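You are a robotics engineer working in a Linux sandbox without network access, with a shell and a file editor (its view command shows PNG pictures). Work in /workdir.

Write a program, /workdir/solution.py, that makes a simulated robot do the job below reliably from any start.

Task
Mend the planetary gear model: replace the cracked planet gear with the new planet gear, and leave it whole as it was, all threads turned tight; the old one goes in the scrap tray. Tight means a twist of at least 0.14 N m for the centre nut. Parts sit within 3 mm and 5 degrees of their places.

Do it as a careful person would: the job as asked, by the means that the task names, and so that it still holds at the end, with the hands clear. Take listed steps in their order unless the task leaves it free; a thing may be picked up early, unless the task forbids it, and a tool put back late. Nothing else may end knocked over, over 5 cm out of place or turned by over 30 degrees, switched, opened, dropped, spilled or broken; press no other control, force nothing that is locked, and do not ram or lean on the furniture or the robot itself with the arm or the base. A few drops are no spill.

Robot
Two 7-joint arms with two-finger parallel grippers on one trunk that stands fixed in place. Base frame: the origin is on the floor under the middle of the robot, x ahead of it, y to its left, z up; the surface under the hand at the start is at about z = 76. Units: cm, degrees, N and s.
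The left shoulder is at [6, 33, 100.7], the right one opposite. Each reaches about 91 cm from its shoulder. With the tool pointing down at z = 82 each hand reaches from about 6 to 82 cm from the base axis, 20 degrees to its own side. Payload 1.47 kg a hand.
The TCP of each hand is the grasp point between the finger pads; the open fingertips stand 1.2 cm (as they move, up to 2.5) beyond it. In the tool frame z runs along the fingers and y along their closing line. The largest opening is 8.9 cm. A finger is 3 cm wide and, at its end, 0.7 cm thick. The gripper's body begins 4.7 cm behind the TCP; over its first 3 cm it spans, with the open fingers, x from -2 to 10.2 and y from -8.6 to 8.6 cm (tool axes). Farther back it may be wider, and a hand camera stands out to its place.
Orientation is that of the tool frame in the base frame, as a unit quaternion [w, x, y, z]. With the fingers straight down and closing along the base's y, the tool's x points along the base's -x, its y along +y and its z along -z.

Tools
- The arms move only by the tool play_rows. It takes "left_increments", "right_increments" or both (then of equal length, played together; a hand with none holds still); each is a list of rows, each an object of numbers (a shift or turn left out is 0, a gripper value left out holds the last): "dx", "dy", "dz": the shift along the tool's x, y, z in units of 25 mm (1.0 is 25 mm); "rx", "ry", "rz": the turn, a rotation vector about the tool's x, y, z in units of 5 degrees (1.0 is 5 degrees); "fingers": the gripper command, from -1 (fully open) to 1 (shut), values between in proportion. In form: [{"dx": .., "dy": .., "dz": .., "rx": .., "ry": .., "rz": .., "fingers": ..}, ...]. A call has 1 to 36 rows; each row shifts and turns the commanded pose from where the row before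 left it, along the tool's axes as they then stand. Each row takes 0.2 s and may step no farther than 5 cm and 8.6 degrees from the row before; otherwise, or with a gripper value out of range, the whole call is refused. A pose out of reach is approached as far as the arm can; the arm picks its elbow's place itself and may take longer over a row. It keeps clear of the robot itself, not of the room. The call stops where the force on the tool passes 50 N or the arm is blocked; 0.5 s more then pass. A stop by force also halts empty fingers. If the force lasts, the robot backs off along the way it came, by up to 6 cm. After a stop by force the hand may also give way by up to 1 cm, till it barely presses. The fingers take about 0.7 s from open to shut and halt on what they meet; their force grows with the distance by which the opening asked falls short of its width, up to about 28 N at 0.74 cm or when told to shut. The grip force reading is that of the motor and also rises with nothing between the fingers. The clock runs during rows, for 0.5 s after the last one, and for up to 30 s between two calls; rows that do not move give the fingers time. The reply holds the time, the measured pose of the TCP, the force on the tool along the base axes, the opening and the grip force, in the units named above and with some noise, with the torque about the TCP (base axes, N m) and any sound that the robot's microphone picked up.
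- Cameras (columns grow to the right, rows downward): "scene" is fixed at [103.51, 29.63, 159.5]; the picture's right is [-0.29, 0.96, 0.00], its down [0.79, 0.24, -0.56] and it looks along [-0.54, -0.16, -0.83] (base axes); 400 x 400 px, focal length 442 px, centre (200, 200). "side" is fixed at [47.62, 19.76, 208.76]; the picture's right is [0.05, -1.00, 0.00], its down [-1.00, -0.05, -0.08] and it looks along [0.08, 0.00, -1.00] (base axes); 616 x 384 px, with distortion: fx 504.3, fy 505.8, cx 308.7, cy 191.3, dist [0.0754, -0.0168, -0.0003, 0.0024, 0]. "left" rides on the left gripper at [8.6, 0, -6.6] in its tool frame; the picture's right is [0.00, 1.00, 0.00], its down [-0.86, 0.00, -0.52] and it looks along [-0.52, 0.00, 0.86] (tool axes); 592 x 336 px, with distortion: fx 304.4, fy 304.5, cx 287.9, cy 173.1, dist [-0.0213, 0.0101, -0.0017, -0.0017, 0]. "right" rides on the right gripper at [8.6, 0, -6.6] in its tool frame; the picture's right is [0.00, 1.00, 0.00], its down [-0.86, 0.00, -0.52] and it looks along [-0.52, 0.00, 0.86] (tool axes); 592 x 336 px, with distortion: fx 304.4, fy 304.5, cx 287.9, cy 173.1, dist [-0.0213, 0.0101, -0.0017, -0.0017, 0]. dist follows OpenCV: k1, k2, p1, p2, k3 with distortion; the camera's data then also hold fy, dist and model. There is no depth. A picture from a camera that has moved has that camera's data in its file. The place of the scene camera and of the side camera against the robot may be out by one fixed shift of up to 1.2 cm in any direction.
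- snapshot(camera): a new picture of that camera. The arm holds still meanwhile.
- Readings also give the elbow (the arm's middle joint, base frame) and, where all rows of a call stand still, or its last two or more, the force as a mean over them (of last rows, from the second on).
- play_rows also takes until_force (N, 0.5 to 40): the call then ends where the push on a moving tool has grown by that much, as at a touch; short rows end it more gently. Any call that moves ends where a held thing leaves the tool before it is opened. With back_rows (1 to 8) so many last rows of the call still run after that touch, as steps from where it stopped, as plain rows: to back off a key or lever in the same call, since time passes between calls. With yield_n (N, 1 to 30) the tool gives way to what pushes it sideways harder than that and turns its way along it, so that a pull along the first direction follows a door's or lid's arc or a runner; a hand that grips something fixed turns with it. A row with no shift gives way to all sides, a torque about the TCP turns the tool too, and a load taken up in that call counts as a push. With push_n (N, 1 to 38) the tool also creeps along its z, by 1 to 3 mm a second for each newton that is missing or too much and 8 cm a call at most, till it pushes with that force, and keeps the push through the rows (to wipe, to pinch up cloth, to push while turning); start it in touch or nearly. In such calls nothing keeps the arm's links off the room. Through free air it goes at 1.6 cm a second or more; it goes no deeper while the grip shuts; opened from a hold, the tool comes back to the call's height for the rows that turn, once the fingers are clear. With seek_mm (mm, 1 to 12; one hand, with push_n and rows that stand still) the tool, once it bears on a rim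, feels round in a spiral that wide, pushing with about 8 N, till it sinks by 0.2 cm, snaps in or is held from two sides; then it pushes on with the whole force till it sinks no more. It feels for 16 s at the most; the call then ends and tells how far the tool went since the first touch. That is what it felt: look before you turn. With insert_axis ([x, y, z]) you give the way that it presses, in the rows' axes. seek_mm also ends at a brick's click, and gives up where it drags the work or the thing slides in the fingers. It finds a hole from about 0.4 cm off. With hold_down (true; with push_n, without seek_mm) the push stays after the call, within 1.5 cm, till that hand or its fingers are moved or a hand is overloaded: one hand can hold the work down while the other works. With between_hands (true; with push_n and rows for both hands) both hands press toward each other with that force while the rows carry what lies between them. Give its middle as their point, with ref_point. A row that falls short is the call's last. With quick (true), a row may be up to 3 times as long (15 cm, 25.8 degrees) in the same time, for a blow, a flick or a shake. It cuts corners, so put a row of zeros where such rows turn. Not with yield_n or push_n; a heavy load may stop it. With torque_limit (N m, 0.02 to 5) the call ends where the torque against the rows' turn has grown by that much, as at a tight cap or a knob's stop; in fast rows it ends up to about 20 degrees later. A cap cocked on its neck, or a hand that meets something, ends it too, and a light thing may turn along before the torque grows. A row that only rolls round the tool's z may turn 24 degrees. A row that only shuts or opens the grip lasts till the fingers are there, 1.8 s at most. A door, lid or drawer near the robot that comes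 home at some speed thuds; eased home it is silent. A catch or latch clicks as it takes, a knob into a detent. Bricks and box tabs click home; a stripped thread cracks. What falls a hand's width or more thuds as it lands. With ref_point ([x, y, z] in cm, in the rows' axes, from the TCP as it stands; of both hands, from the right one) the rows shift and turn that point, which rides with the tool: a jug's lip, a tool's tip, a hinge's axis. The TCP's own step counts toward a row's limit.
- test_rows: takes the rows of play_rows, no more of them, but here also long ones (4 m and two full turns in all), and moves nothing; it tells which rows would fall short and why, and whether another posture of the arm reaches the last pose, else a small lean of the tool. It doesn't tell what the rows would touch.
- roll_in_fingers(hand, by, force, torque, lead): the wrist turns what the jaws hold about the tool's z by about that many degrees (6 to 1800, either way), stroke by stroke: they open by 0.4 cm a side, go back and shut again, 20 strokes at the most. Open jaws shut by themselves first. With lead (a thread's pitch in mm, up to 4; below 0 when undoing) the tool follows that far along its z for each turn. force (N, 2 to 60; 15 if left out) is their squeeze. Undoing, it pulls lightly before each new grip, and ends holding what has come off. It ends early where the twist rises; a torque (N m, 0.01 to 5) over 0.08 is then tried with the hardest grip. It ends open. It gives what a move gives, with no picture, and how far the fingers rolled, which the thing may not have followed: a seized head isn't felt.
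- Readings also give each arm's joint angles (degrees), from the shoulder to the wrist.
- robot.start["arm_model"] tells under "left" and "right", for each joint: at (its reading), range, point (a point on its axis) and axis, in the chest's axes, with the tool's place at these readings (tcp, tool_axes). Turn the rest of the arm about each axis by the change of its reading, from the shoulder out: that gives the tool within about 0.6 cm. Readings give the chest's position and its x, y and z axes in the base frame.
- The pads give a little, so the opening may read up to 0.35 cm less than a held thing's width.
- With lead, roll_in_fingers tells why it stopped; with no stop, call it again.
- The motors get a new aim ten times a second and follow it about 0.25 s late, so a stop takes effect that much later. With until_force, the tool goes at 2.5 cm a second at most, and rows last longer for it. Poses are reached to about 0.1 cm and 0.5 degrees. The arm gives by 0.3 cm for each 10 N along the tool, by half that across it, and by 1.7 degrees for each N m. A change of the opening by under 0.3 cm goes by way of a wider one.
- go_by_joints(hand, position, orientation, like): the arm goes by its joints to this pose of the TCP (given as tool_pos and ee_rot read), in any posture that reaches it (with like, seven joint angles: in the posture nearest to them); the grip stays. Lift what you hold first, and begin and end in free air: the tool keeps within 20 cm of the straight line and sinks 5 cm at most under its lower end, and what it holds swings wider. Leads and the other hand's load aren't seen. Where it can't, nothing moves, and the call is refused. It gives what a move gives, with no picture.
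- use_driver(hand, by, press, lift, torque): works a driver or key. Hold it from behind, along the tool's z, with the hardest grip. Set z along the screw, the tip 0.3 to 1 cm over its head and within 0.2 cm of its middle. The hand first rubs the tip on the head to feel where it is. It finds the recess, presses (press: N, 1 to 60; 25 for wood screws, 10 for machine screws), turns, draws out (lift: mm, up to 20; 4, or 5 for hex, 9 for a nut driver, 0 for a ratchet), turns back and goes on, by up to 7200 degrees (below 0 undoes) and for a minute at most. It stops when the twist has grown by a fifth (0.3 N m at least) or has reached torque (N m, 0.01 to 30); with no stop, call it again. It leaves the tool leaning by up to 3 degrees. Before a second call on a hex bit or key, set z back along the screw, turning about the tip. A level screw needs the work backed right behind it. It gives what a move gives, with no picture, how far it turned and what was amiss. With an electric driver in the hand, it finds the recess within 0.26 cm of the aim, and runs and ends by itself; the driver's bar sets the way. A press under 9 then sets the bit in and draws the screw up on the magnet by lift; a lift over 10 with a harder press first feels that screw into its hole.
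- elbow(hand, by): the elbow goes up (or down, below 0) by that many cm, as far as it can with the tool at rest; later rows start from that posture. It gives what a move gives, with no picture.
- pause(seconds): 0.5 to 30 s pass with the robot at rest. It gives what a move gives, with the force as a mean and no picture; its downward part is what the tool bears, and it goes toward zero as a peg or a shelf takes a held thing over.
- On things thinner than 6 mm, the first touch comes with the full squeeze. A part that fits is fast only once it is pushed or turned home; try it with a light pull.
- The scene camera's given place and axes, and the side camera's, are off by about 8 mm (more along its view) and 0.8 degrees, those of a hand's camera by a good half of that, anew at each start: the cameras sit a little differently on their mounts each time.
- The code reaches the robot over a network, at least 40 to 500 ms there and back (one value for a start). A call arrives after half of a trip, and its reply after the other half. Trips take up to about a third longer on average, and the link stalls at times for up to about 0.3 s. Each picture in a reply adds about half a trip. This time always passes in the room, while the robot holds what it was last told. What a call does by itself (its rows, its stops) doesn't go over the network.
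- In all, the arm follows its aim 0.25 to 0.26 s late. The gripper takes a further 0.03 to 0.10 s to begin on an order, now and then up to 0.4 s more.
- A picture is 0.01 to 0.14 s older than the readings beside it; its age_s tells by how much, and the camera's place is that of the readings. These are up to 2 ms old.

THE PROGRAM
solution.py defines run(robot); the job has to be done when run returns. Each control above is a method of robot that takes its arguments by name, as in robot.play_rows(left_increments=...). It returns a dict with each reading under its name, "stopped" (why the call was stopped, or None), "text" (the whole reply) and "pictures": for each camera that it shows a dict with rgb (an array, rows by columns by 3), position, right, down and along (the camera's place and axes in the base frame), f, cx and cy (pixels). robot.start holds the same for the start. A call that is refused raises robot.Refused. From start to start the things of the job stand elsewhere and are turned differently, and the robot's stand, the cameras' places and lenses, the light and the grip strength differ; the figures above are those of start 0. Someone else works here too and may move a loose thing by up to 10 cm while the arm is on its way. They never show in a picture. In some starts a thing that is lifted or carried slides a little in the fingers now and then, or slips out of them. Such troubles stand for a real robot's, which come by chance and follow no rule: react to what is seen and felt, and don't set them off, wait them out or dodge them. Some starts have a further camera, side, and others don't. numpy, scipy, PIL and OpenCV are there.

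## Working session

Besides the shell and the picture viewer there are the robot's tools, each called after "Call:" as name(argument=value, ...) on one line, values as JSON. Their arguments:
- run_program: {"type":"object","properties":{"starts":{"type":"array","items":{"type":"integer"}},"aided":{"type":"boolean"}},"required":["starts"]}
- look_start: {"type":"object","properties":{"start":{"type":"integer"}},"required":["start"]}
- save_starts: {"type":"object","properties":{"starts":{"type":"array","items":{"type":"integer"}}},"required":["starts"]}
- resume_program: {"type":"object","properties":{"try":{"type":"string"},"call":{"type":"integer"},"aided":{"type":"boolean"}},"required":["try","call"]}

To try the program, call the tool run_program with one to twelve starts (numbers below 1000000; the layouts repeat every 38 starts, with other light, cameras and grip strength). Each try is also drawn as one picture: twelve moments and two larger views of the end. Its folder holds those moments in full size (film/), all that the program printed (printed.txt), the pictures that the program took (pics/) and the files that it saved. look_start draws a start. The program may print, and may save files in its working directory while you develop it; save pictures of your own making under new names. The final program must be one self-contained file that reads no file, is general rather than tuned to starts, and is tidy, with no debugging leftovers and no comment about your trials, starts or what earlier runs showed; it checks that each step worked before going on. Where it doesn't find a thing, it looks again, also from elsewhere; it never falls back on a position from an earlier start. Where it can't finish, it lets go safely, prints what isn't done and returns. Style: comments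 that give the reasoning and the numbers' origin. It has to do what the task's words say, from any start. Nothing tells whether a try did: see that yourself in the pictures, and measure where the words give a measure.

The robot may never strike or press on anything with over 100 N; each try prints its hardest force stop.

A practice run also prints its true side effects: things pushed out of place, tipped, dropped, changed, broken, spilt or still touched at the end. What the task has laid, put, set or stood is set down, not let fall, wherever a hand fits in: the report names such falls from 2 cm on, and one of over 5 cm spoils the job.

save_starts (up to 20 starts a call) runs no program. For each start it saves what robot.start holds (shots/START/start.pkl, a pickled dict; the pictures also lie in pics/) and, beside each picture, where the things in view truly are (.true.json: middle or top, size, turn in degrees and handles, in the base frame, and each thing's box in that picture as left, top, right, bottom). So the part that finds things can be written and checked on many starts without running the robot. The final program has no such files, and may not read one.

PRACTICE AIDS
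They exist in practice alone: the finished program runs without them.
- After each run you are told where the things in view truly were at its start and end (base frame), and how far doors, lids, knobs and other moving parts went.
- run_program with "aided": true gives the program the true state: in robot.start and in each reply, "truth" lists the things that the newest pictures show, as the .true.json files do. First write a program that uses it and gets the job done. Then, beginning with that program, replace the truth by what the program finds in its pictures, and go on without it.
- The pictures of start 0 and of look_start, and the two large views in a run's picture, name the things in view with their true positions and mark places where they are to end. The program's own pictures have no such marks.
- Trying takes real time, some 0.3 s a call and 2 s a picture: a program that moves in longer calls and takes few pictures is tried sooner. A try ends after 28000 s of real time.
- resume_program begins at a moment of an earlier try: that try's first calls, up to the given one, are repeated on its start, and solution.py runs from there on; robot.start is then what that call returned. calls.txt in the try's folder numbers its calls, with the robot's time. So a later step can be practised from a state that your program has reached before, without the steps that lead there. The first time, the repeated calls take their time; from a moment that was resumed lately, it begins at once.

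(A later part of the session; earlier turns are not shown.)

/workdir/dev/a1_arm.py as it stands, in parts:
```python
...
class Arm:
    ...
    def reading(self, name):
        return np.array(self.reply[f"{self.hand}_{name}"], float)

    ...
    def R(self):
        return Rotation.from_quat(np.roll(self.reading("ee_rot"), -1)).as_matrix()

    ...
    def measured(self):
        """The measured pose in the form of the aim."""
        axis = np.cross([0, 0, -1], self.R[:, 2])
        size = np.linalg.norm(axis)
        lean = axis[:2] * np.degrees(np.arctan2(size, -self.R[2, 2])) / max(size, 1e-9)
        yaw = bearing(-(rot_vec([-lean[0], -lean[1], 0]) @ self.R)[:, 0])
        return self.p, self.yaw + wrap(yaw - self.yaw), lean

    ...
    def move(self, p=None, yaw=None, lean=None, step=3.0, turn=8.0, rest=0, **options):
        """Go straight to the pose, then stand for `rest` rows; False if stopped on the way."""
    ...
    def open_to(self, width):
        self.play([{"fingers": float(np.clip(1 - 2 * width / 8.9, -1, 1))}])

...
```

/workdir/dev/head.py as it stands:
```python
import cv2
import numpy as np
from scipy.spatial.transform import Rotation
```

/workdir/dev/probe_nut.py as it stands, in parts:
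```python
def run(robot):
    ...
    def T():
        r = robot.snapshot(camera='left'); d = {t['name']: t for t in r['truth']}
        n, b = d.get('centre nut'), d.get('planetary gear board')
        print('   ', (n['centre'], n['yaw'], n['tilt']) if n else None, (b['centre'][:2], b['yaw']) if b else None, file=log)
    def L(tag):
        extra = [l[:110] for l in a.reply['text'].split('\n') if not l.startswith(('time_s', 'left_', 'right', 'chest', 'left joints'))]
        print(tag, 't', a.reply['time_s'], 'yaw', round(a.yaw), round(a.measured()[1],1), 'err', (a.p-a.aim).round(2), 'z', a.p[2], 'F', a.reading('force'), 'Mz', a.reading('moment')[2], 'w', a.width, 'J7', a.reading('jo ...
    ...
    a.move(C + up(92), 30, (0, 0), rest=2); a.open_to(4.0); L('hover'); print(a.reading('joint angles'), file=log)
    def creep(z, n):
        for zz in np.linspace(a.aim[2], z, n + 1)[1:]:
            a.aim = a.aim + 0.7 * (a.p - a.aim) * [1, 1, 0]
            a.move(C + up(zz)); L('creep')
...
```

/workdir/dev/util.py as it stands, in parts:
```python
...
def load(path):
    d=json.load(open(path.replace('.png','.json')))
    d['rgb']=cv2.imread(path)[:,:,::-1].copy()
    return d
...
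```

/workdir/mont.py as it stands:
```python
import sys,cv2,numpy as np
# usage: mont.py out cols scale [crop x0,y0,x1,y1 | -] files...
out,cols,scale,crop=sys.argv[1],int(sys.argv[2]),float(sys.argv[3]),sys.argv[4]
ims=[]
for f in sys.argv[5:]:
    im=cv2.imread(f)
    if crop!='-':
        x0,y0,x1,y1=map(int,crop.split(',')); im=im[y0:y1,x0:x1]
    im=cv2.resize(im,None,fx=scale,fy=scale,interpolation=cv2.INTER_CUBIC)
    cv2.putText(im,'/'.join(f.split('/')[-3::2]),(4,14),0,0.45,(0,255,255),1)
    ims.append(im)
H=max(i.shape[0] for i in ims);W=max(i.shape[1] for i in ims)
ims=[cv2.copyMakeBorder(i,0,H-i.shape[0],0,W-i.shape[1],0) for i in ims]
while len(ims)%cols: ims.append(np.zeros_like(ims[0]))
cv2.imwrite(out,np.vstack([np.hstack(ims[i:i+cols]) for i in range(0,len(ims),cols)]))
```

```bash
cd /workdir; cut -c1-170 runs/013_start4/log.txt | sed 's/  */ /g' | awk '!/^(back|grip|regrip)/' | head -150
```

```text
[-60.5 -52.3 32.4 122.6 25.8 103.5 147.2]
unwound t 5.4 yaw 90 90.2 err [0. 0. 0.] z 112.26 F [0.1 0.3 0.2] Mz -0.02 w 8.89 J7 -87.3 []
[ 3.6 -38.3 -1.3 124.5 -0.8 93.9 -87.3]
hover t 10.6 yaw 30 29.7 err [-0.08 -0.11 -0.25] z 91.75 F [-0.5 0.3 -0.6] Mz 0.0 w 4.04 J7 -138.6 []
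[ 10.6 31.7 0.9 81.6 -0.7 66.9 -138.6]
creep t 11.4 yaw 30 29.7 err [-0.07 0. -0.19] z 91.26 F [-0.3 0. 1. ] Mz 0.0 w 4.04 J7 -138.7 []
creep t 12.3 yaw 30 29.7 err [ 0.04 -0.02 -0.11] z 90.79 F [ 0. -0.1 0.8] Mz -0.01 w 4.04 J7 -138.7 []
creep t 13.2 yaw 30 29.7 err [-0.03 -0.05 -0.07] z 90.28 F [-0.4 0.3 0.6] Mz -0.02 w 4.04 J7 -138.6 []
creep t 14.0 yaw 30 29.7 err [-0.03 0.1 -0.05] z 89.75 F [ 0.2 0.4 -0.1] Mz 0.0 w 4.04 J7 -138.7 []
creep t 14.9 yaw 30 29.7 err [-0.04 -0.04 -0.07] z 89.18 F [-0.3 -0.2 -0.7] Mz 0.01 w 4.04 J7 -138.6 []
creep t 15.8 yaw 30 29.7 err [ 0. -0.01 -0.09] z 88.61 F [ 0.4 -0.3 0.4] Mz 0.0 w 4.04 J7 -138.6 []
creep t 16.7 yaw 30 29.7 err [ 0.01 0.01 -0.06] z 88.09 F [0.1 0. 0.3] Mz 0.03 w 4.04 J7 -138.6 []
creep t 17.5 yaw 30 29.7 err [ 0.05 -0.02 -0.06] z 87.54 F [-0.3 0.6 -0.2] Mz 0.02 w 4.04 J7 -138.5 []
undo t 20.1 yaw 35 34.4 err [ 0.04 -0.01 -0.05] z 87.55 F [0.7 0.6 0.5] Mz -0.17 w 2.59 J7 -134.1 []
undo t 21.5 yaw 40 39.6 err [ 0.04 -0.01 -0.04] z 87.56 F [-0.5 0.8 0. ] Mz -0.05 w 2.59 J7 -129.2 []
undo t 23.0 yaw 45 44.5 err [ 0.04 -0.01 -0.04] z 87.56 F [-0.1 -1. 1.2] Mz -0.08 w 2.59 J7 -124.6 []
undo t 24.5 yaw 50 49.4 err [ 0.04 0. -0.04] z 87.56 F [0.4 0. 0.2] Mz -0.09 w 2.59 J7 -120.0 []
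undo t 25.9 yaw 55 54.8 err [ 0.04 0. -0.04] z 87.56 F [-0.4 0.6 0. ] Mz -0.04 w 2.59 J7 -115.0 []
undo t 27.4 yaw 60 59.7 err [ 0.03 0. -0.04] z 87.56 F [-4.1 -0.5 1. ] Mz -0.03 w 2.59 J7 -110.3 []
undo t 28.9 yaw 65 64.6 err [ 0.04 0. -0.04] z 87.56 F [-4.8 -0.2 2.1] Mz -0.04 w 2.59 J7 -105.8 []
undo t 30.3 yaw 70 69.8 err [ 0.04 0. -0.04] z 87.56 F [-2.4 0.4 1.2] Mz -0.01 w 2.59 J7 -100.9 []
undo t 31.8 yaw 75 74.9 err [ 0.03 0. -0.03] z 87.57 F [-4.2 1. 2. ] Mz -0.01 w 2.59 J7 -96.1 []
undo t 33.3 yaw 80 79.8 err [ 0.03 0.01 -0.03] z 87.57 F [-2.9 -0.3 1.8] Mz -0.05 w 2.59 J7 -91.5 []
undo t 34.7 yaw 85 84.5 err [ 0.03 0.01 -0.03] z 87.57 F [-2.6 0.6 1.6] Mz -0.02 w 2.59 J7 -87.0 []
undo t 36.2 yaw 90 89.8 err [ 0.02 0.01 -0.03] z 87.57 F [-4. 0.6 1.9] Mz -0.05 w 2.59 J7 -82.1 []
stroke t 39.1 yaw 330 329.7 err [ 0.04 -0.06 -0.01] z 87.67 F [-1.1 0.3 -1. ] Mz -0.01 w 2.59 J7 141.3 []
 ([66.8, 21.0, 85.7], -151.0, 0) ([66.0, 21.0], -90.0)
stroke t 48.2 yaw 330 329.7 err [ 0.07 -0.04 -0.11] z 87.7 F [-0.2 0.3 -2.3] Mz 0.0 w 2.61 J7 140.9 []
 ([66.9, 21.0, 85.8], 149.0, 0) ([66.1, 21.0], -90.0)
stroke t 57.3 yaw 330 330.0 err [ 0.14 -0.04 -0. ] z 87.91 F [ 0.2 -2.1 -0.2] Mz -0.02 w 2.62 J7 141.1 []
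 ([66.9, 21.0, 85.9], 89.0, 0) ([66.1, 21.0], -90.0)
stroke t 66.6 yaw 330 329.9 err [ 0.13 -0.04 0. ] z 88.02 F [ 0.7 -1.5 1.1] Mz 0.0 w 2.6 J7 141.2 []
 ([66.9, 21.0, 86.0], 30.0, 0) ([66.1, 21.0], -90.0)
stroke t 75.6 yaw 330 329.8 err [0.1 0. 0.02] z 88.14 F [-0.2 -1.5 0.1] Mz 0.04 w 2.62 J7 141.0 []
 ([66.9, 21.0, 86.1], -31.0, 0) ([66.1, 21.0], -90.0)
stroke t 84.7 yaw 330 330.0 err [0.04 0.05 0.07] z 88.29 F [-3.1 -0.1 -0.2] Mz -0.02 w 2.61 J7 141.6 []
 ([66.8, 21.0, 86.2], -90.0, 0) ([66.0, 21.0], -90.0)
stroke t 94.6 yaw 330 329.9 err [0.08 0.03 0.02] z 88.35 F [ 0.4 0. -0.8] Mz 0.05 w 2.58 J7 141.1 []
 ([66.8, 21.0, 86.3], -150.0, 0) ([66.0, 21.0], -90.0)
stroke t 105.8 yaw 330 330.3 err [ 0.12 -0.01 -0.01] z 88.42 F [ 0.9 -0.9 -0.5] Mz 0.02 w 2.59 J7 141.8 []
 ([66.8, 21.2, 88.1], 150.0, 0) ([66.0, 21.0], -90.0)
off t 107.9 yaw 330 330.1 err [ 0.12 0.11 -0.09] z 90.14 F [-1. 0. 0.6] Mz 0.01 w 2.59 J7 142.2 []
creep t 109.0 yaw 330 330.1 err [ 0.05 -0.03 -0.01] z 89.97 F [-0.4 -0.1 0.2] Mz -0.01 w 2.59 J7 142.2 []
creep t 109.9 yaw 330 330.1 err [ 0.06 -0.03 -0.01] z 89.72 F [0.4 0.6 0.1] Mz -0.01 w 2.59 J7 142.2 []
creep t 110.7 yaw 330 330.1 err [-0.04 -0.06 0.03] z 89.51 F [ 0.4 -0.4 -0.2] Mz 0.01 w 2.59 J7 142.1 []
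creep t 111.6 yaw 330 330.1 err [ 0. -0.05 -0.04] z 89.19 F [ 0.1 -0.1 0.4] Mz -0.03 w 2.59 J7 142.0 []
touch t 114.1 yaw 330 330.1 err [0. 0. 0.] z 88.67 F [ 2. -0.3 -0.1] Mz 0.02 w 2.59 J7 141.8 ['stopped in row 9 (left hand): the force on the tool changed by as much as 
 ([66.8, 21.1, 86.6], 150.0, 0) ([66.0, 21.0], -90.0)
press t 115.2 yaw 330 330.1 err [-0.05 0.05 0.15] z 88.74 F [ 2. -1. 0.3] Mz -0.01 w 2.59 J7 141.7 []
s0 t 117.3 yaw 180 180.1 err [-0.13 0.13 -0.18] z 88.36 F [-2. 2. -0.5] Mz -0.03 w 2.59 J7 2.5 []
s0 t 119.5 yaw 30 30.1 err [-0.08 0. -0.14] z 88.35 F [ 0.9 -0.5 -4.8] Mz 0.01 w 2.59 J7 -137.6 []
 ([66.7, 20.9, 86.3], -150.0, 0) ([65.9, 21.0], -93.0)
s1 t 128.1 yaw 180 179.7 err [-0.03 -0.07 0.07] z 88.5 F [ 2.3 -0.7 1.4] Mz 0.02 w 2.61 J7 2.6 []
s1 t 130.1 yaw 30 29.8 err [-0.21 -0.11 0.07] z 88.45 F [-1.3 -2.5 2.3] Mz 0.02 w 2.61 J7 -137.5 []
 ([66.7, 20.9, 86.2], -90.0, 0) ([65.9, 21.0], -93.0)
s2 t 138.4 yaw 180 179.8 err [-0.12 -0.05 0.07] z 88.4 F [ 3.2 -1.5 1.2] Mz -0.03 w 2.62 J7 2.6 []
s2 t 140.4 yaw 30 29.8 err [-0.14 -0.06 0.06] z 88.34 F [-0.5 -1.7 3. ] Mz 0.0 w 2.62 J7 -137.3 []
 ([66.7, 21.0, 86.1], -31.0, 0) ([65.9, 21.0], -93.0)
s3 t 148.8 yaw 180 180.0 err [-0.08 -0.05 -0.04] z 88.19 F [-1.1 0.5 2.1] Mz -0.02 w 2.61 J7 3.5 []
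s3 t 150.9 yaw 30 29.5 err [-0.13 -0.05 -0.03] z 88.14 F [-2.2 -2.1 1. ] Mz 0.01 w 2.61 J7 -136.8 []
 ([66.7, 21.0, 86.0], 29.0, 0) ([65.9, 21.0], -93.0)
s4 t 158.8 yaw 180 179.7 err [-0.02 -0.03 -0.08] z 88.04 F [ 1.6 1. -1.2] Mz 0.0 w 2.58 J7 3.3 []
s4 t 161.0 yaw 30 29.7 err [-0.23 -0.08 -0.1 ] z 87.97 F [-2.3 -1.7 1.6] Mz -0.02 w 2.58 J7 -137.5 []
 ([66.7, 21.0, 85.9], 89.0, 0) ([65.9, 21.0], -93.0)
s5 t 168.7 yaw 180 180.0 err [-0.18 -0.03 -0.14] z 87.88 F [ 1.3 -3. 0. ] Mz 0.03 w 2.59 J7 2.8 []
s5 t 170.9 yaw 30 30.0 err [-0.12 -0.03 -0.13] z 87.84 F [-0.4 -0.3 -0.2] Mz 0.02 w 2.59 J7 -137.1 []
 ([66.7, 21.0, 85.8], 149.0, 0) ([65.9, 21.0], -93.0)
s6 t 177.8 yaw 310 309.8 err [-0.1 -0.06 -0.15] z 87.81 F [ 0.2 -1.9 0.4] Mz 0.03 w 2.59 J7 123.8 []
s6 t 179.1 yaw 290 290.0 err [-0.12 -0.07 -0.15] z 87.8 F [ 0.1 -3.5 -0.5] Mz 0.01 w 2.59 J7 105.6 []
s6 t 180.4 yaw 270 270.2 err [-0.13 -0.07 -0.16] z 87.79 F [ 0.8 -2.7 -1.3] Mz 0.04 w 2.59 J7 86.6 []
s6 t 181.6 yaw 250 249.6 err [-0.14 -0.07 -0.15] z 87.79 F [-0.2 -3.4 -0.2] Mz 0.04 w 2.59 J7 67.8 []
s6 t 182.9 yaw 230 229.8 err [-0.16 -0.06 -0.15] z 87.78 F [ 0.4 -4.4 -0.3] Mz 0.02 w 2.59 J7 49.6 []
s6 t 184.2 yaw 210 209.8 err [-0.18 -0.04 -0.15] z 87.77 F [-0.1 -1.8 1.2] Mz 0.0 w 2.59 J7 31.1 []
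s6 t 185.4 yaw 190 190.2 err [-0.18 -0.02 -0.15] z 87.77 F [ 0.2 -1.9 0.3] Mz 0.03 w 2.59 J7 13.1 []
s6 t 186.7 yaw 170 169.8 err [-0.19 -0.02 -0.16] z 87.75 F [-2.7 0. -0.4] Mz -0.01 w 2.59 J7 -5.7 []
s6 t 188.0 yaw 150 149.9 err [-0.19 0. -0.16] z 87.74 F [-1.1 -0.4 0.6] Mz 0.02 w 2.59 J7 -24.8 []
s6 t 189.3 yaw 130 129.9 err [-0.18 0.02 -0.16] z 87.74 F [-0.5 0.5 -0.4] Mz 0.03 w 2.59 J7 -43.4 []
s6 t 191.3 yaw 110 110.1 err [-0.17 0.02 -0.16] z 87.73 F [0. 0.8 0. ] Mz -0.02 w 2.59 J7 -61.7 []
s6 t 192.6 yaw 90 89.8 err [-0.14 0.03 -0.15] z 87.73 F [0.1 0.5 1.1] Mz 0.05 w 2.59 J7 -80.6 []
s6 t 193.8 yaw 70 70.0 err [-0.11 0.03 -0.15] z 87.73 F [ 1.3 -1. -1.1] Mz 0.02 w 2.59 J7 -98.9 []
s6 t 195.1 yaw 50 50.1 err [-0.12 -0.01 -0.14] z 87.73 F [ 1.6 0.1 -2.4] Mz -0.02 w 2.59 J7 -117.4 []
s6 t 196.5 yaw 30 29.8 err [-0.21 -0.04 -0.13] z 87.73 F [-0.8 -0.4 -2. ] Mz -0.01 w 2.59 J7 -137.1 []
 ([66.5, 20.9, 85.7], -150.0, 0) ([65.7, 21.0], -95.0)
s7 t 204.8 yaw 310 309.9 err [-0.2 -0.08 -0.03] z 87.83 F [-4.1 -2.3 2.7] Mz 0.04 w 2.6 J7 124.0 []
s7 t 206.1 yaw 290 289.7 err [-0.21 -0.09 -0.02] z 87.83 F [-1.2 -3.3 1.2] Mz 0.01 w 2.6 J7 104.7 []
s7 t 207.4 yaw 270 270.0 err [-0.22 -0.09 -0.02] z 87.82 F [-3.9 -3. 2.2] Mz 0.04 w 2.6 J7 86.7 []
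s7 t 208.6 yaw 250 250.0 err [-0.23 -0.08 -0.02] z 87.81 F [-3.7 -2. 0.6] Mz 0.01 w 2.6 J7 68.2 []
s7 t 210.0 yaw 230 229.9 err [-0.23 -0.07 -0.03] z 87.8 F [-2.5 -1.6 -0.1] Mz 0.0 w 2.6 J7 49.6 []
s7 t 211.4 yaw 213 212.5 err [0. 0. 0.] z 87.8 F [ 1.2 -0.7 -0.3] Mz -0.07 w 2.6 J7 33.7 ['stopped in row 3 (left hand): the torque grew by the amount asked; the commande
 ([66.6, 21.0, 85.6], 93.0, 0) ([65.8, 21.1], -96.0)
t t 213.2 yaw 211 210.9 err [0. 0. 0.] z 87.8 F [-0.2 -0.1 0.3] Mz 0.02 w 2.6 J7 32.2 []
 ([66.6, 21.0, 85.6], 91.0, 0) ([65.8, 21.1], -96.0)
t t 214.9 yaw 209 208.8 err [0. 0. 0.] z 87.8 F [ 0.1 0. -0.4] Mz 0.09 w 2.6 J7 30.3 []
t t 216.3 yaw 207 206.9 err [0. 0. 0.] z 87.8 F [-0.9 0.1 0.8] Mz 0.11 w 2.6 J7 28.6 []
t t 217.8 yaw 205 205.0 err [0. 0. 0.] z 87.8 F [ 0.4 -0.3 0. ] Mz 0.12 w 2.6 J7 26.7 []
 ([66.6, 21.0, 85.6], 85.0, 0) ([65.8, 21.1], -96.0)
t t 219.5 yaw 203 202.8 err [0. 0. 0.] z 87.8 F [-0.2 -0.3 -0.2] Mz 0.19 w 2.6 J7 24.7 []
t t 221.0 yaw 201 201.1 err [0. 0. 0.] z 87.8 F [-0.2 -0.1 0.4] Mz 0.16 w 2.6 J7 23.2 []
t t 222.5 yaw 199 199.0 err [ 0. -0.01 -0.01] z 87.79 F [ 0. -0.5 0.8] Mz 0.23 w 2.6 J7 21.3 []
 ([66.6, 21.0, 85.6], 80.0, 0) ([65.8, 21.1], -96.0)
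t t 224.2 yaw 197 197.0 err [ 0. -0.01 -0.01] z 87.79 F [-0.3 -0.6 0.1] Mz 0.22 w 2.6 J7 19.4 []
t t 225.6 yaw 195 194.9 err [ 0. -0.01 -0.01] z 87.79 F [-0.3 -0.3 0.2] Mz 0.25 w 2.6 J7 17.4 []
t t 227.1 yaw 193 193.4 err [ 0.02 0. -0.01] z 87.79 F [ 0.8 0.3 -0.9] Mz 0.4 w 2.66 J7 15.9 []
 ([66.6, 21.0, 85.6], 76.0, 0) ([65.8, 21.1], -96.0)
 ([66.6, 21.0, 85.6], 76.0, 0) ([65.8, 21.1], -96.0)
 ([66.6, 21.0, 85.6], 76.0, 0) ([65.8, 21.1], -96.0)
```

```bash
cd /workdir; python - <<'E'
s=open('dev/probe_nut.py').read()
a=s.index("    def creep(")
s=s[:a].replace('l[:110]','l[:260]')+'''    LOOSE = 2.75
    a.move(C + up(87.6), step=1, rest=3); L('down')
    a.open_to(0); L('grip')
    a.move(yaw=60, turn=5); L('loosened')
    for k in range(10):
        z = a.aim[2]
        if k < 6: a.open_to(LOOSE); L('loose')
        else: a.open_to(0)
        a.move(a.aim + up(0.125 * (330 - a.yaw) / 360), 330, turn=23.5); L('stroke')
        if k >= 6 and a.move(a.aim + up(0.3), step=0.1, until_force=3): break
        T()
        a.open_to(4.0); a.move(C + up(z + 0.104), 30, turn=23.5, rest=2); L('back')
    a.move(a.aim + up(1.5)); T(); L('off')
    a.move(a.aim - up(1.0), rest=4); L('over')
    a.move(a.aim - up(1.5), step=0.1, until_force=3); L('touch'); T()
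    a.move(a.aim - up(0.12), 270); L('engage'); T()
    a.move(a.aim + up(0.3), step=0.1, until_force=3); L('pull'); T()
    for k in range(11):
        z = a.aim[2]
        a.open_to(LOOSE)
        ok = a.move(a.aim - up(0.104), 30, turn=23.5 if k < 6 else 8, torque_limit=0.09); L('s%d' % k)
        T()
        if not ok: break
        a.open_to(4.0); a.move(C + up(z - 0.104), 330, turn=23.5)
    a.open_to(0); L('firm'); T()
    for j in range(30):
        a.move(yaw=a.yaw - 2, rest=3); L('t')
        if j % 3 == 0: T()
        if abs(a.reading('moment')[2]) > 0.2: break
    T()
    a.move(yaw=a.yaw + 1.5, rest=3); L('relax'); T()
    for j in range(6):
        a.move(yaw=a.yaw + 1.5, rest=3); L('undo'); T()
    a.open_to(4.0); a.move(a.aim + up(6)); T()
'''
open('dev/probe_nut2.py','w').write(s)
E
cat dev/head.py dev/v1_core.py dev/a1_arm.py dev/probe_nut2.py > solution.py
```

```text
(no output)
```

Call:
run_program(starts=[4], aided=true)

```text
start 4: the program ran to its end; ended at 168 s after 117 calls; force stops 0; side effects: none; picture: runs/014_start4/film.png
truly, at the start (base frame, cm): planet carrier middle [66.8, 21.0, 80.3], turned -90.0 degrees; sun gear middle [66.8, 21.0, 81.3], turned -90.0 degrees; planet gear middle [55.9, 2.6, 77.2], turned -27.0 degrees; planet gear middle [69.7, 22.7, 80.0], turned -42.0 degrees; planet gear middle [63.9, 22.7, 80.1], turned 174.0 degrees; three-armed spider middle [66.8, 20.1, 81.7], turned -90.0 degrees; sun crank middle [68.8, 19.8, 84.2], turned -30.0 degrees; crank collar middle [66.8, 21.0, 84.3], turned -90.0 degrees; centre nut middle [66.8, 21.0, 85.6], turned -90.0 degrees; cracked planet gear middle [66.8, 17.6, 80.0], turned 102.0 degrees; scrap tray top [66.9, 44.0, 76.4],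 turned -120.0 degrees; dust cloth middle [56.2, -25.2, 76.1]
truly, at the end (base frame, cm): planet carrier middle [66.8, 21.0, 80.3], turned -92.0 degrees; sun gear middle [66.8, 21.0, 81.3], turned -92.0 degrees; planet gear middle [55.9, 2.6, 77.2], turned -27.0 degrees; planet gear middle [69.8, 22.5, 80.0], turned -44.0 degrees; planet gear middle [63.9, 22.7, 80.1], turned 172.0 degrees; three-armed spider middle [66.8, 20.1, 81.7], turned -92.0 degrees; sun crank middle [68.8, 19.7, 84.2], turned -32.0 degrees; crank collar middle [66.8, 21.0, 84.3], turned -92.0 degrees; centre nut middle [66.8, 21.0, 86.3], turned 163.0 degrees; cracked planet gear middle [66.7, 17.6, 80.0], turned 101.0 degrees; scrap tray top [66.9, 44.0, 76.4], turned -120.0 degrees; planetary gear board middle [66.0, 21.0, 81.0], turned -92.0 degrees; scrap tray middle [66.9, 44.0, 77.5], turned -120.0 degrees; dust cloth middle [56.2, -25.2, 76.1]
```

```bash
cd /workdir; d=$(ls -d runs/* | tail -1); sed 's/  */ /g; s/ J7 [-0-9.]*//' $d/log.txt | awk '!/^(back|regrip)/' | cut -c1-330 | head -150
```

```text
[-60.5 -52.3 32.4 122.6 25.8 103.5 147.2]
unwound t 5.4 yaw 90 90.1 err [0. 0. 0.] z 112.24 F [0.3 0.2 0.2] Mz -0.02 w 8.89 []
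[ 3.2 -38.4 -1. 124.6 -0.6 93.8 -87.6]
hover t 10.6 yaw 30 30.1 err [-0.04 -0.06 -0.24] z 91.76 F [ 0.4 0.9 -0.9] Mz -0.01 w 4.08 []
[ 10.4 31.8 1.3 81.4 -0.9 67. -138.2]
down t 12.8 yaw 30 30.1 err [-0.05 -0.07 -0.06] z 87.54 F [-0.1 0.7 0. ] Mz 0.0 w 4.08 []
grip t 13.9 yaw 30 30.1 err [-0.06 -0.06 -0.04] z 87.56 F [-0.3 0.2 0.9] Mz 0.02 w 2.59 []
loosened t 15.8 yaw 60 60.1 err [-0.02 -0.09 -0.03] z 87.57 F [-1.5 -0.5 1.5] Mz -0.02 w 2.59 []
loose t 17.1 yaw 60 60.1 err [ 0. -0.05 -0.07] z 87.53 F [-0.3 -0.1 -0.3] Mz 0.01 w 2.73 []
stroke t 20.4 yaw 330 330.0 err [-0.01 -0.02 -0.05] z 87.64 F [-1.7 2.5 0.3] Mz 0.02 w 2.81 []
 ([66.8, 21.0, 85.7], -167.0, 0) ([66.0, 21.0], -90.0)
loose t 26.4 yaw 30 30.1 err [0.02 0.02 0.02] z 87.72 F [-1. 0.7 -0.5] Mz 0.01 w 2.85 []
stroke t 29.7 yaw 330 330.0 err [ 0.01 -0.07 0.03] z 87.84 F [-1. 1.2 -0.1] Mz -0.01 w 2.85 []
 ([66.8, 21.0, 85.8], 129.0, 0) ([66.0, 21.0], -90.0)
loose t 35.7 yaw 30 30.1 err [-0.11 -0.09 0.06] z 87.87 F [-0.3 1.7 -0.1] Mz 0.02 w 2.91 []
stroke t 39.0 yaw 330 330.2 err [-0.04 -0.01 0.09] z 88.0 F [-2.7 0.7 -0.1] Mz -0.05 w 2.91 []
 ([66.8, 21.0, 85.9], 66.0, 0) ([66.0, 21.0], -90.0)
loose t 45.8 yaw 30 30.1 err [ 0.02 -0.01 0.06] z 87.97 F [ 0.6 -0.3 0.2] Mz 0.04 w 2.87 []
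stroke t 49.0 yaw 330 330.2 err [ 0.02 -0.07 0.05] z 88.07 F [ 0.3 0.2 -0.3] Mz 0.03 w 2.87 []
 ([66.8, 21.0, 86.0], 6.0, 0) ([66.0, 21.0], -90.0)
loose t 55.1 yaw 30 29.8 err [-0.06 -0.05 0.07] z 88.09 F [-1.6 0.5 0.6] Mz -0.05 w 2.89 []
stroke t 58.4 yaw 330 330.0 err [-0.02 -0.02 0.04] z 88.16 F [-4.1 -0.1 0.2] Mz -0.03 w 2.89 []
 ([66.8, 21.0, 86.1], -55.0, 0) ([66.0, 21.0], -90.0)
loose t 64.9 yaw 30 30.1 err [-0.06 -0.05 0.05] z 88.17 F [-0.1 -0.2 0.2] Mz -0.01 w 2.89 []
stroke t 68.2 yaw 330 329.9 err [-0.05 -0.02 0.05] z 88.27 F [-0.2 1.6 -0.1] Mz -0.06 w 2.89 []
 ([66.8, 21.0, 86.2], -115.0, 0) ([66.0, 21.0], -90.0)
stroke t 77.5 yaw 330 330.2 err [-0.07 -0.02 0.08] z 88.41 F [-1.3 -1.2 -2. ] Mz 0.01 w 2.87 []
 ([66.7, 21.0, 86.3], -175.0, 0) ([65.9, 21.0], -90.0)
stroke t 88.3 yaw 330 329.9 err [ 0.11 -0.12 0.01] z 88.44 F [ 1.1 -2. 0.8] Mz 0.03 w 2.84 []
 ([66.8, 21.2, 88.2], 125.0, 0) ([66.0, 20.9], -90.0)
off t 90.5 yaw 330 329.7 err [ 0.1 0.12 -0.02] z 90.21 F [-0.4 0.2 0.7] Mz -0.05 w 2.84 []
over t 92.4 yaw 330 329.7 err [0.16 0.01 0.05] z 89.28 F [-1. -0.2 -0.8] Mz -0.01 w 2.84 []
touch t 94.9 yaw 330 329.7 err [0. 0. 0.] z 88.41 F [ 2.3 -1.1 -4.7] Mz 0.02 w 2.84 ["stopped in row 9 (left hand): the force on the tool changed by as much as was asked; the commanded pose now lies on the row's line, as far along as the tool got"]
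 ([66.8, 21.0, 86.5], 125.0, 0) ([66.0, 21.0], -90.0)
engage t 97.5 yaw 270 270.3 err [ 0.02 -0.01 0.22] z 88.51 F [-2.4 -1.2 0.8] Mz 0.02 w 2.84 []
 ([66.8, 21.0, 86.5], 66.0, 0) ([66.0, 21.0], -90.0)
pull t 99.0 yaw 270 270.4 err [0.11 0.16 0.26] z 88.85 F [-0.1 0.3 -0.5] Mz 0.03 w 2.84 []
 ([67.0, 21.2, 86.8], 66.0, 0) ([66.0, 21.0], -90.0)
s0 t 103.9 yaw 30 30.0 err [0. 0. 0.] z 88.88 F [0.4 0. 0.4] Mz 0.02 w 2.75 ['stopped in row 11 (left hand): the held thing left the tool; the commanded pose is now the measured one']
 ([66.8, 21.0, 86.3], -145.0, 0) ([66.0, 21.0], -90.0)
firm t 105.2 yaw 30 30.1 err [-0.04 0.03 -0.03] z 88.85 F [-1.3 2.2 -0.1] Mz 0.06 w 2.65 []
 ([66.8, 21.0, 86.3], -145.0, 0) ([66.0, 21.0], -90.0)
t t 107.0 yaw 28 28.2 err [-0.04 0.03 -0.03] z 88.85 F [-0.7 2.3 -0.6] Mz 0.05 w 2.65 []
 ([66.8, 21.0, 86.3], -147.0, 0) ([66.0, 21.0], -90.0)
t t 108.7 yaw 26 26.2 err [-0.04 0.04 -0.03] z 88.85 F [0.7 1.5 0.4] Mz 0.0 w 2.65 []
t t 110.2 yaw 24 24.1 err [-0.04 0.04 -0.03] z 88.85 F [ 0. 0.2 -0.4] Mz 0.06 w 2.65 []
t t 111.6 yaw 22 22.3 err [-0.04 0.04 -0.03] z 88.85 F [-0.1 -0.4 -0.1] Mz 0.03 w 2.65 []
 ([66.8, 21.0, 86.3], -153.0, 0) ([66.0, 21.0], -90.0)
t t 113.4 yaw 20 20.1 err [-0.04 0.04 -0.04] z 88.84 F [0. 1.1 0.5] Mz 0.05 w 2.65 []
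t t 115.6 yaw 18 18.3 err [-0.04 0.04 -0.03] z 88.85 F [ 0.4 0.5 -1.4] Mz 0.05 w 2.65 []
t t 117.0 yaw 16 16.1 err [-0.04 0.03 -0.04] z 88.84 F [-1.5 2.8 -0.4] Mz 0.03 w 2.65 []
 ([66.8, 21.0, 86.3], -160.0, 0) ([66.0, 21.0], -90.0)
t t 118.8 yaw 14 14.1 err [-0.04 -0.1 -0.03] z 88.85 F [ 0.5 -1. -2.9] Mz 0.04 w 2.65 []
t t 120.2 yaw 12 12.3 err [ 0.06 0. -0.05] z 88.83 F [-0.7 -1.4 -0.5] Mz 0.02 w 2.65 []
t t 121.7 yaw 10 10.4 err [ 0.06 0. -0.05] z 88.83 F [-0.3 -0.7 -0.6] Mz 0.03 w 2.65 []
 ([66.9, 21.0, 86.3], -166.0, 0) ([66.1, 21.0], -91.0)
t t 123.4 yaw 8 8.1 err [ 0.06 -0.01 -0.05] z 88.83 F [-0.3 -1.2 -0.3] Mz 0.02 w 2.65 []
t t 124.9 yaw 6 6.2 err [ 0.06 -0.01 -0.05] z 88.83 F [-0.3 0.2 -0.8] Mz 0.0 w 2.65 []
t t 126.4 yaw 4 4.0 err [ 0.04 -0.03 -0.05] z 88.83 F [0.5 0.3 0.3] Mz 0.02 w 2.65 []
 ([66.9, 21.0, 86.3], -173.0, 0) ([66.1, 21.0], -91.0)
t t 128.1 yaw 2 2.4 err [ 0.04 -0.03 -0.05] z 88.83 F [ 0.1 -0.3 0. ] Mz 0.04 w 2.65 []
t t 129.5 yaw 0 0.1 err [-0.03 -0.04 -0.03] z 88.85 F [ 2.8 -0.6 -0.4] Mz 0.01 w 2.65 []
t t 131.0 yaw -2 -1.7 err [-0.02 -0.04 -0.03] z 88.85 F [-0.2 -0.2 0.2] Mz 0.05 w 2.65 []
 ([66.9, 21.0, 86.3], -178.0, 0) ([66.1, 21.0], -91.0)
t t 132.7 yaw -4 -4.0 err [-0.02 -0.04 -0.03] z 88.85 F [0.1 0.3 0.4] Mz -0.01 w 2.65 []
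t t 134.2 yaw -6 -5.8 err [-0.02 -0.04 -0.03] z 88.85 F [ 0.3 -0.1 -2.4] Mz 0.02 w 2.65 []
t t 135.7 yaw -8 -7.7 err [-0.02 -0.04 -0.03] z 88.85 F [-0.7 0.5 0. ] Mz -0.01 w 2.65 []
 ([66.9, 21.0, 86.3], 175.0, 0) ([66.1, 21.0], -91.0)
t t 137.4 yaw -10 -9.8 err [-0.02 -0.04 -0.03] z 88.85 F [-0.2 -0.6 -0.3] Mz 0.01 w 2.65 []
t t 138.8 yaw -12 -11.8 err [-0.02 -0.04 -0.03] z 88.85 F [ 0.9 -0.7 0.5] Mz 0.04 w 2.65 []
t t 140.3 yaw -14 -14.0 err [-0.04 -0.01 -0.03] z 88.85 F [ 0.2 -0.6 -0.1] Mz 0.06 w 2.65 []
 ([66.9, 21.0, 86.3], 169.0, 0) ([66.1, 21.0], -91.0)
t t 142.0 yaw -16 -16.0 err [-0.03 -0.01 -0.03] z 88.85 F [-1.3 -1.1 -0.6] Mz 0.04 w 2.65 []
t t 143.5 yaw -18 -17.7 err [-0.05 0.01 -0.03] z 88.85 F [-0.3 0.9 -2.8] Mz -0.01 w 2.65 []
t t 145.0 yaw -20 -19.8 err [-0.05 0.01 -0.03] z 88.85 F [ 0.4 -0.2 -2.4] Mz 0.01 w 2.65 []
 ([66.8, 21.0, 86.3], 163.0, 0) ([66.0, 21.0], -91.0)
t t 146.7 yaw -22 -21.8 err [-0.03 -0.03 -0.03] z 88.85 F [ 0.5 -1.6 -0.6] Mz 0.03 w 2.65 []
t t 148.2 yaw -24 -23.8 err [-0.06 0. -0.03] z 88.85 F [ 0.4 -0.3 -0.4] Mz 0.03 w 2.65 []
t t 149.6 yaw -26 -26.0 err [-0.08 0.02 -0.04] z 88.84 F [-0.2 -0.1 0. ] Mz 0.03 w 2.65 []
 ([66.8, 21.0, 86.3], 157.0, 0) ([66.0, 21.0], -91.0)
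t t 151.3 yaw -28 -28.0 err [-0.08 0.02 -0.04] z 88.84 F [-1. -0.3 0.1] Mz -0.01 w 2.65 []
t t 152.8 yaw -30 -29.8 err [-0.04 -0.04 -0.04] z 88.84 F [-1.6 -0.7 -0.1] Mz -0.02 w 2.65 []
 ([66.9, 20.9, 86.3], 153.0, 0) ([66.1, 21.0], -92.0)
relax t 154.5 yaw -28 -28.6 err [-0.04 -0.04 -0.04] z 88.84 F [ 0.5 -1.2 -0.1] Mz -0.03 w 2.65 []
 ([66.9, 20.9, 86.3], 154.0, 0) ([66.1, 21.0], -92.0)
undo t 156.2 yaw -27 -26.8 err [-0.04 -0.04 -0.04] z 88.84 F [-0.4 -0.4 -0.2] Mz -0.03 w 2.65 []
 ([66.9, 20.9, 86.3], 156.0, 0) ([66.1, 21.0], -92.0)
undo t 158.0 yaw -25 -25.3 err [-0.07 -0.02 -0.04] z 88.84 F [3.8 0.5 0.3] Mz 0.0 w 2.65 []
 ([66.8, 21.0, 86.3], 157.0, 0) ([66.0, 21.0], -92.0)
undo t 159.7 yaw -24 -24.0 err [-0.07 -0.02 -0.04] z 88.84 F [-0.2 0.3 -0.6] Mz -0.03 w 2.65 []
 ([66.8, 21.0, 86.3], 158.0, 0) ([66.0, 21.0], -92.0)
undo t 161.4 yaw -22 -22.5 err [-0.07 -0.02 -0.04] z 88.84 F [ 0.6 -0.1 0.7] Mz -0.02 w 2.65 []
 ([66.8, 21.0, 86.3], 160.0, 0) ([66.0, 21.0], -92.0)
undo t 163.1 yaw -21 -20.7 err [-0.07 -0.02 -0.04] z 88.84 F [ 0. 0.9 -0.8] Mz -0.02 w 2.65 []
 ([66.8, 21.0, 86.3], 161.0, 0) ([66.0, 21.0], -92.0)
undo t 164.8 yaw -19 -19.3 err [-0.07 -0.02 -0.04] z 88.84 F [-0.7 -1.1 0.4] Mz -0.01 w 2.65 []
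 ([66.8, 21.0, 86.3], 163.0, 0) ([66.0, 21.0], -92.0)
 ([66.8, 21.0, 86.3], 163.0, 0) ([66.0, 21.0], -92.0)
```

```bash
cd /workdir
ls runs/010_start0/pics | grep png | wc -l; python - <<'E'
import json,glob,numpy as np
for f in sorted(glob.glob('/workdir/runs/010_start0/pics/*left.json')):
    d=json.load(open(f)); print(f[-13:-10],np.round(d['position']).astype(int).tolist(),end='; ')
E
python mont.py pics/m.png 8 0.42 - $(for i in $(seq 0 37); do echo shots/$i/pics/000_left.png; done)
```

```text
78
000 [29, 33, 113]; 003 [54, 12, 98]; 007 [54, 12, 97]; 019 [54, 20, 94]; 026 [54, 20, 94]; 034 [54, 20, 94]; 042 [54, 20, 94]; 049 [54, 20, 95]; 057 [54, 20, 95]; 065 [54, 20, 95]; 072 [54, 20, 95]; 073 [54, 20, 95]; 077 [54, 20, 97]; 079 [53, 13, 97]; 082 [53, 13, 86]; 087 [53, 13, 97]; 090 [69, 12, 97]; 094 [69, 12, 93]; 097 [69, 12, 97]; 099 [53, 11, 97]; 102 [53, 11, 86]; 106 [53, 11, 97]; 110 [69, 12, 97]; 113 [69, 12, 92]; 117 [69, 12, 97]; 119 [52, 21, 97]; 121 [52, 21, 86]; 126 [52, 21, 97]; 130 [56, 9, 97]; 133 [56, 9, 90]; 136 [56, 9, 97]; 139 [44, 21, 97]; 141 [45, 21, 85]; 145 [44, 21, 97]; 149 [62, 4, 97]; 152 [62, 4, 89]; 155 [62, 4, 97]; 158 [75, 29, 97]; 160 [75, 29, 88]; 164 [75, 29, 97]; 167 [60, -14, 97]; 170 [61, -14, 97]; 173 [61, -14, 86]; 177 [61, -14, 97]; 179 [62, 4, 97]; 181 [62, 4, 93]; 186 [62, 4, 97]; 188 [46, 21, 97]; 191 [45, 22, 97]; 195 [44, 21, 85]; 198 [45, 22, 97]; 200 [56, 9, 97]; 202 [56, 9, 95]; 207 [56, 9, 97]; 209 [54, 21, 97]; 212 [52, 21, 97]; 216 [52, 21, 85]; 219 [52, 21, 97]; 221 [69, 12, 97]; 223 [69, 12, 96]; 228 [69, 12, 97]; 230 [53, 11, 97]; 233 [53, 11, 97]; 236 [53, 11, 85]; 239 [53, 11, 97]; 242 [69, 12, 97]; 244 [69, 12, 96]; 248 [69, 12, 97]; 250 [53, 13, 97]; 253 [53, 13, 97]; 257 [53, 13, 85]; 260 [53, 13, 97]; 262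 [54, 20, 97]; 264 [54, 20, 96]; 268 [54, 20, 97]; 
```

View /workdir/pics/m.png

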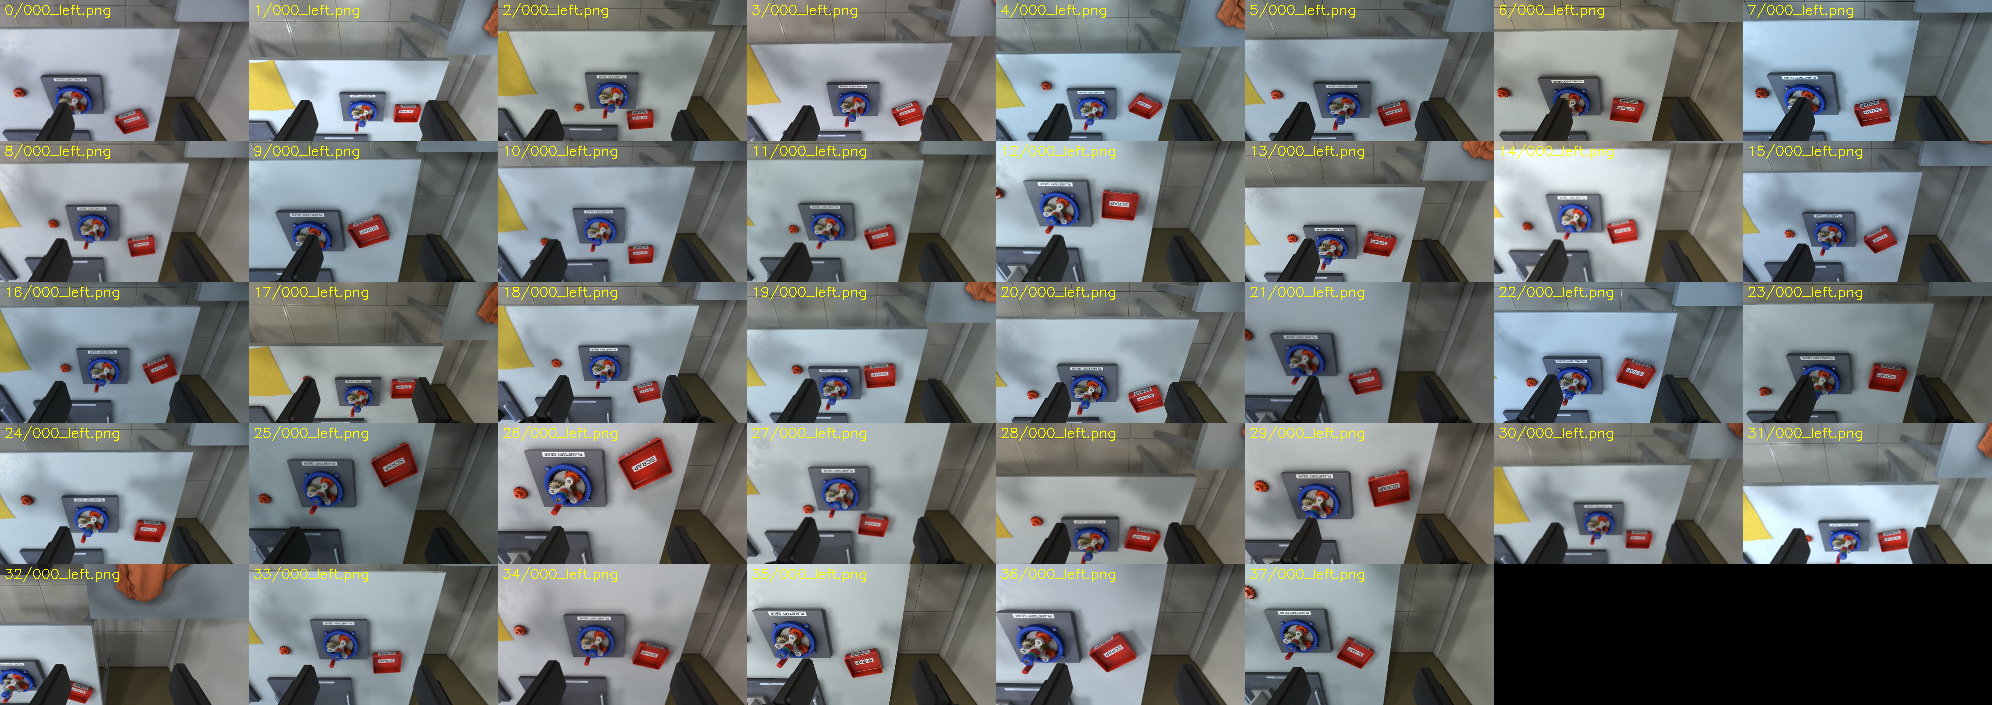

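```bash
cd /workdir; python - <<'E'
import pickle,numpy as np
L=[];R=[];C=[]
for i in range(38):
    s=pickle.load(open(f'shots/{i}/start.pkl','rb'))
    L.append(s['left_tool_pos']+s['left_ee_rot']);R.append(s['right_tool_pos']+s['right_ee_rot']);C.append(s['chest position']+s['arm_model']['left']['point'][0])
for A in (L,R,C): print(np.min(A,0).round(2),np.max(A,0).round(2))
print(np.round([l[:3] for l in L]).astype(int).tolist())
print(np.round([l[:3] for l in R]).astype(int).tolist())
E
P=runs/010_start0/pics; python mont.py pics/m.png 3 1.1 - $P/158_left.png $P/164_left.png $P/188_left.png $P/233_left.png $P/145_left.png $P/170_left.png
```

```text
[ 21.32  18.95 103.69   0.     0.     1.    -0.  ] [ 48.36  70.02 114.61   0.     0.     1.     0.  ]
[ 31.88 -11.63 103.6    0.     0.     1.     0.  ] [ 50.25   5.   114.51   0.     0.     1.     0.  ]
[-3.0000e-02 -1.0000e-02  1.0068e+02  6.0000e+00  3.3000e+01  0.0000e+00] [2.0000e-02 2.0000e-02 1.0072e+02 6.0000e+00 3.3000e+01 0.0000e+00]
[[38, 33, 107], [34, 19, 114], [36, 29, 113], [37, 27, 111], [33, 32, 112], [39, 24, 108], [47, 42, 106], [40, 36, 104], [37, 27, 114], [45, 36, 106], [31, 24, 115], [34, 32, 114], [43, 35, 110], [42, 30, 110], [38, 37, 115], [35, 30, 114], [32, 33, 114], [33, 20, 112], [38, 27, 114], [35, 40, 111], [41, 36, 106], [45, 42, 110], [41, 31, 108], [40, 36, 105], [37, 27, 110], [34, 31, 112], [39, 30, 105], [42, 26, 111], [41, 30, 105], [42, 31, 106], [37, 28, 113], [37, 28, 108], [21, 70, 110], [38, 27, 112], [39, 24, 111], [48, 39, 106], [48, 44, 104], [42, 49, 112]]
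[[38, -8, 107], [45, -11, 104], [46, -1, 112], [38, -8, 109], [39, -4, 105], [39, -4, 109], [46, -2, 113], [39, -7, 110], [38, -8, 113], [38, -10, 107], [45, -12, 104], [49, -9, 106], [39, -7, 113], [38, -10, 110], [46, -5, 113], [39, -3, 108], [32, 3, 115], [38, -10, 113], [45, -9, 104], [39, 2, 114], [46, -1, 105], [39, -6, 109], [45, -9, 104], [50, -1, 107], [39, -4, 110], [46, -1, 112], [49, -7, 110], [38, -10, 107], [39, -7, 109], [46, -1, 107], [46, -1, 106], [39, -5, 108], [46, 0, 109], [38, -8, 108], [39, -3, 110], [46, -5, 111], [46, -3, 107], [39, 5, 107]]
```

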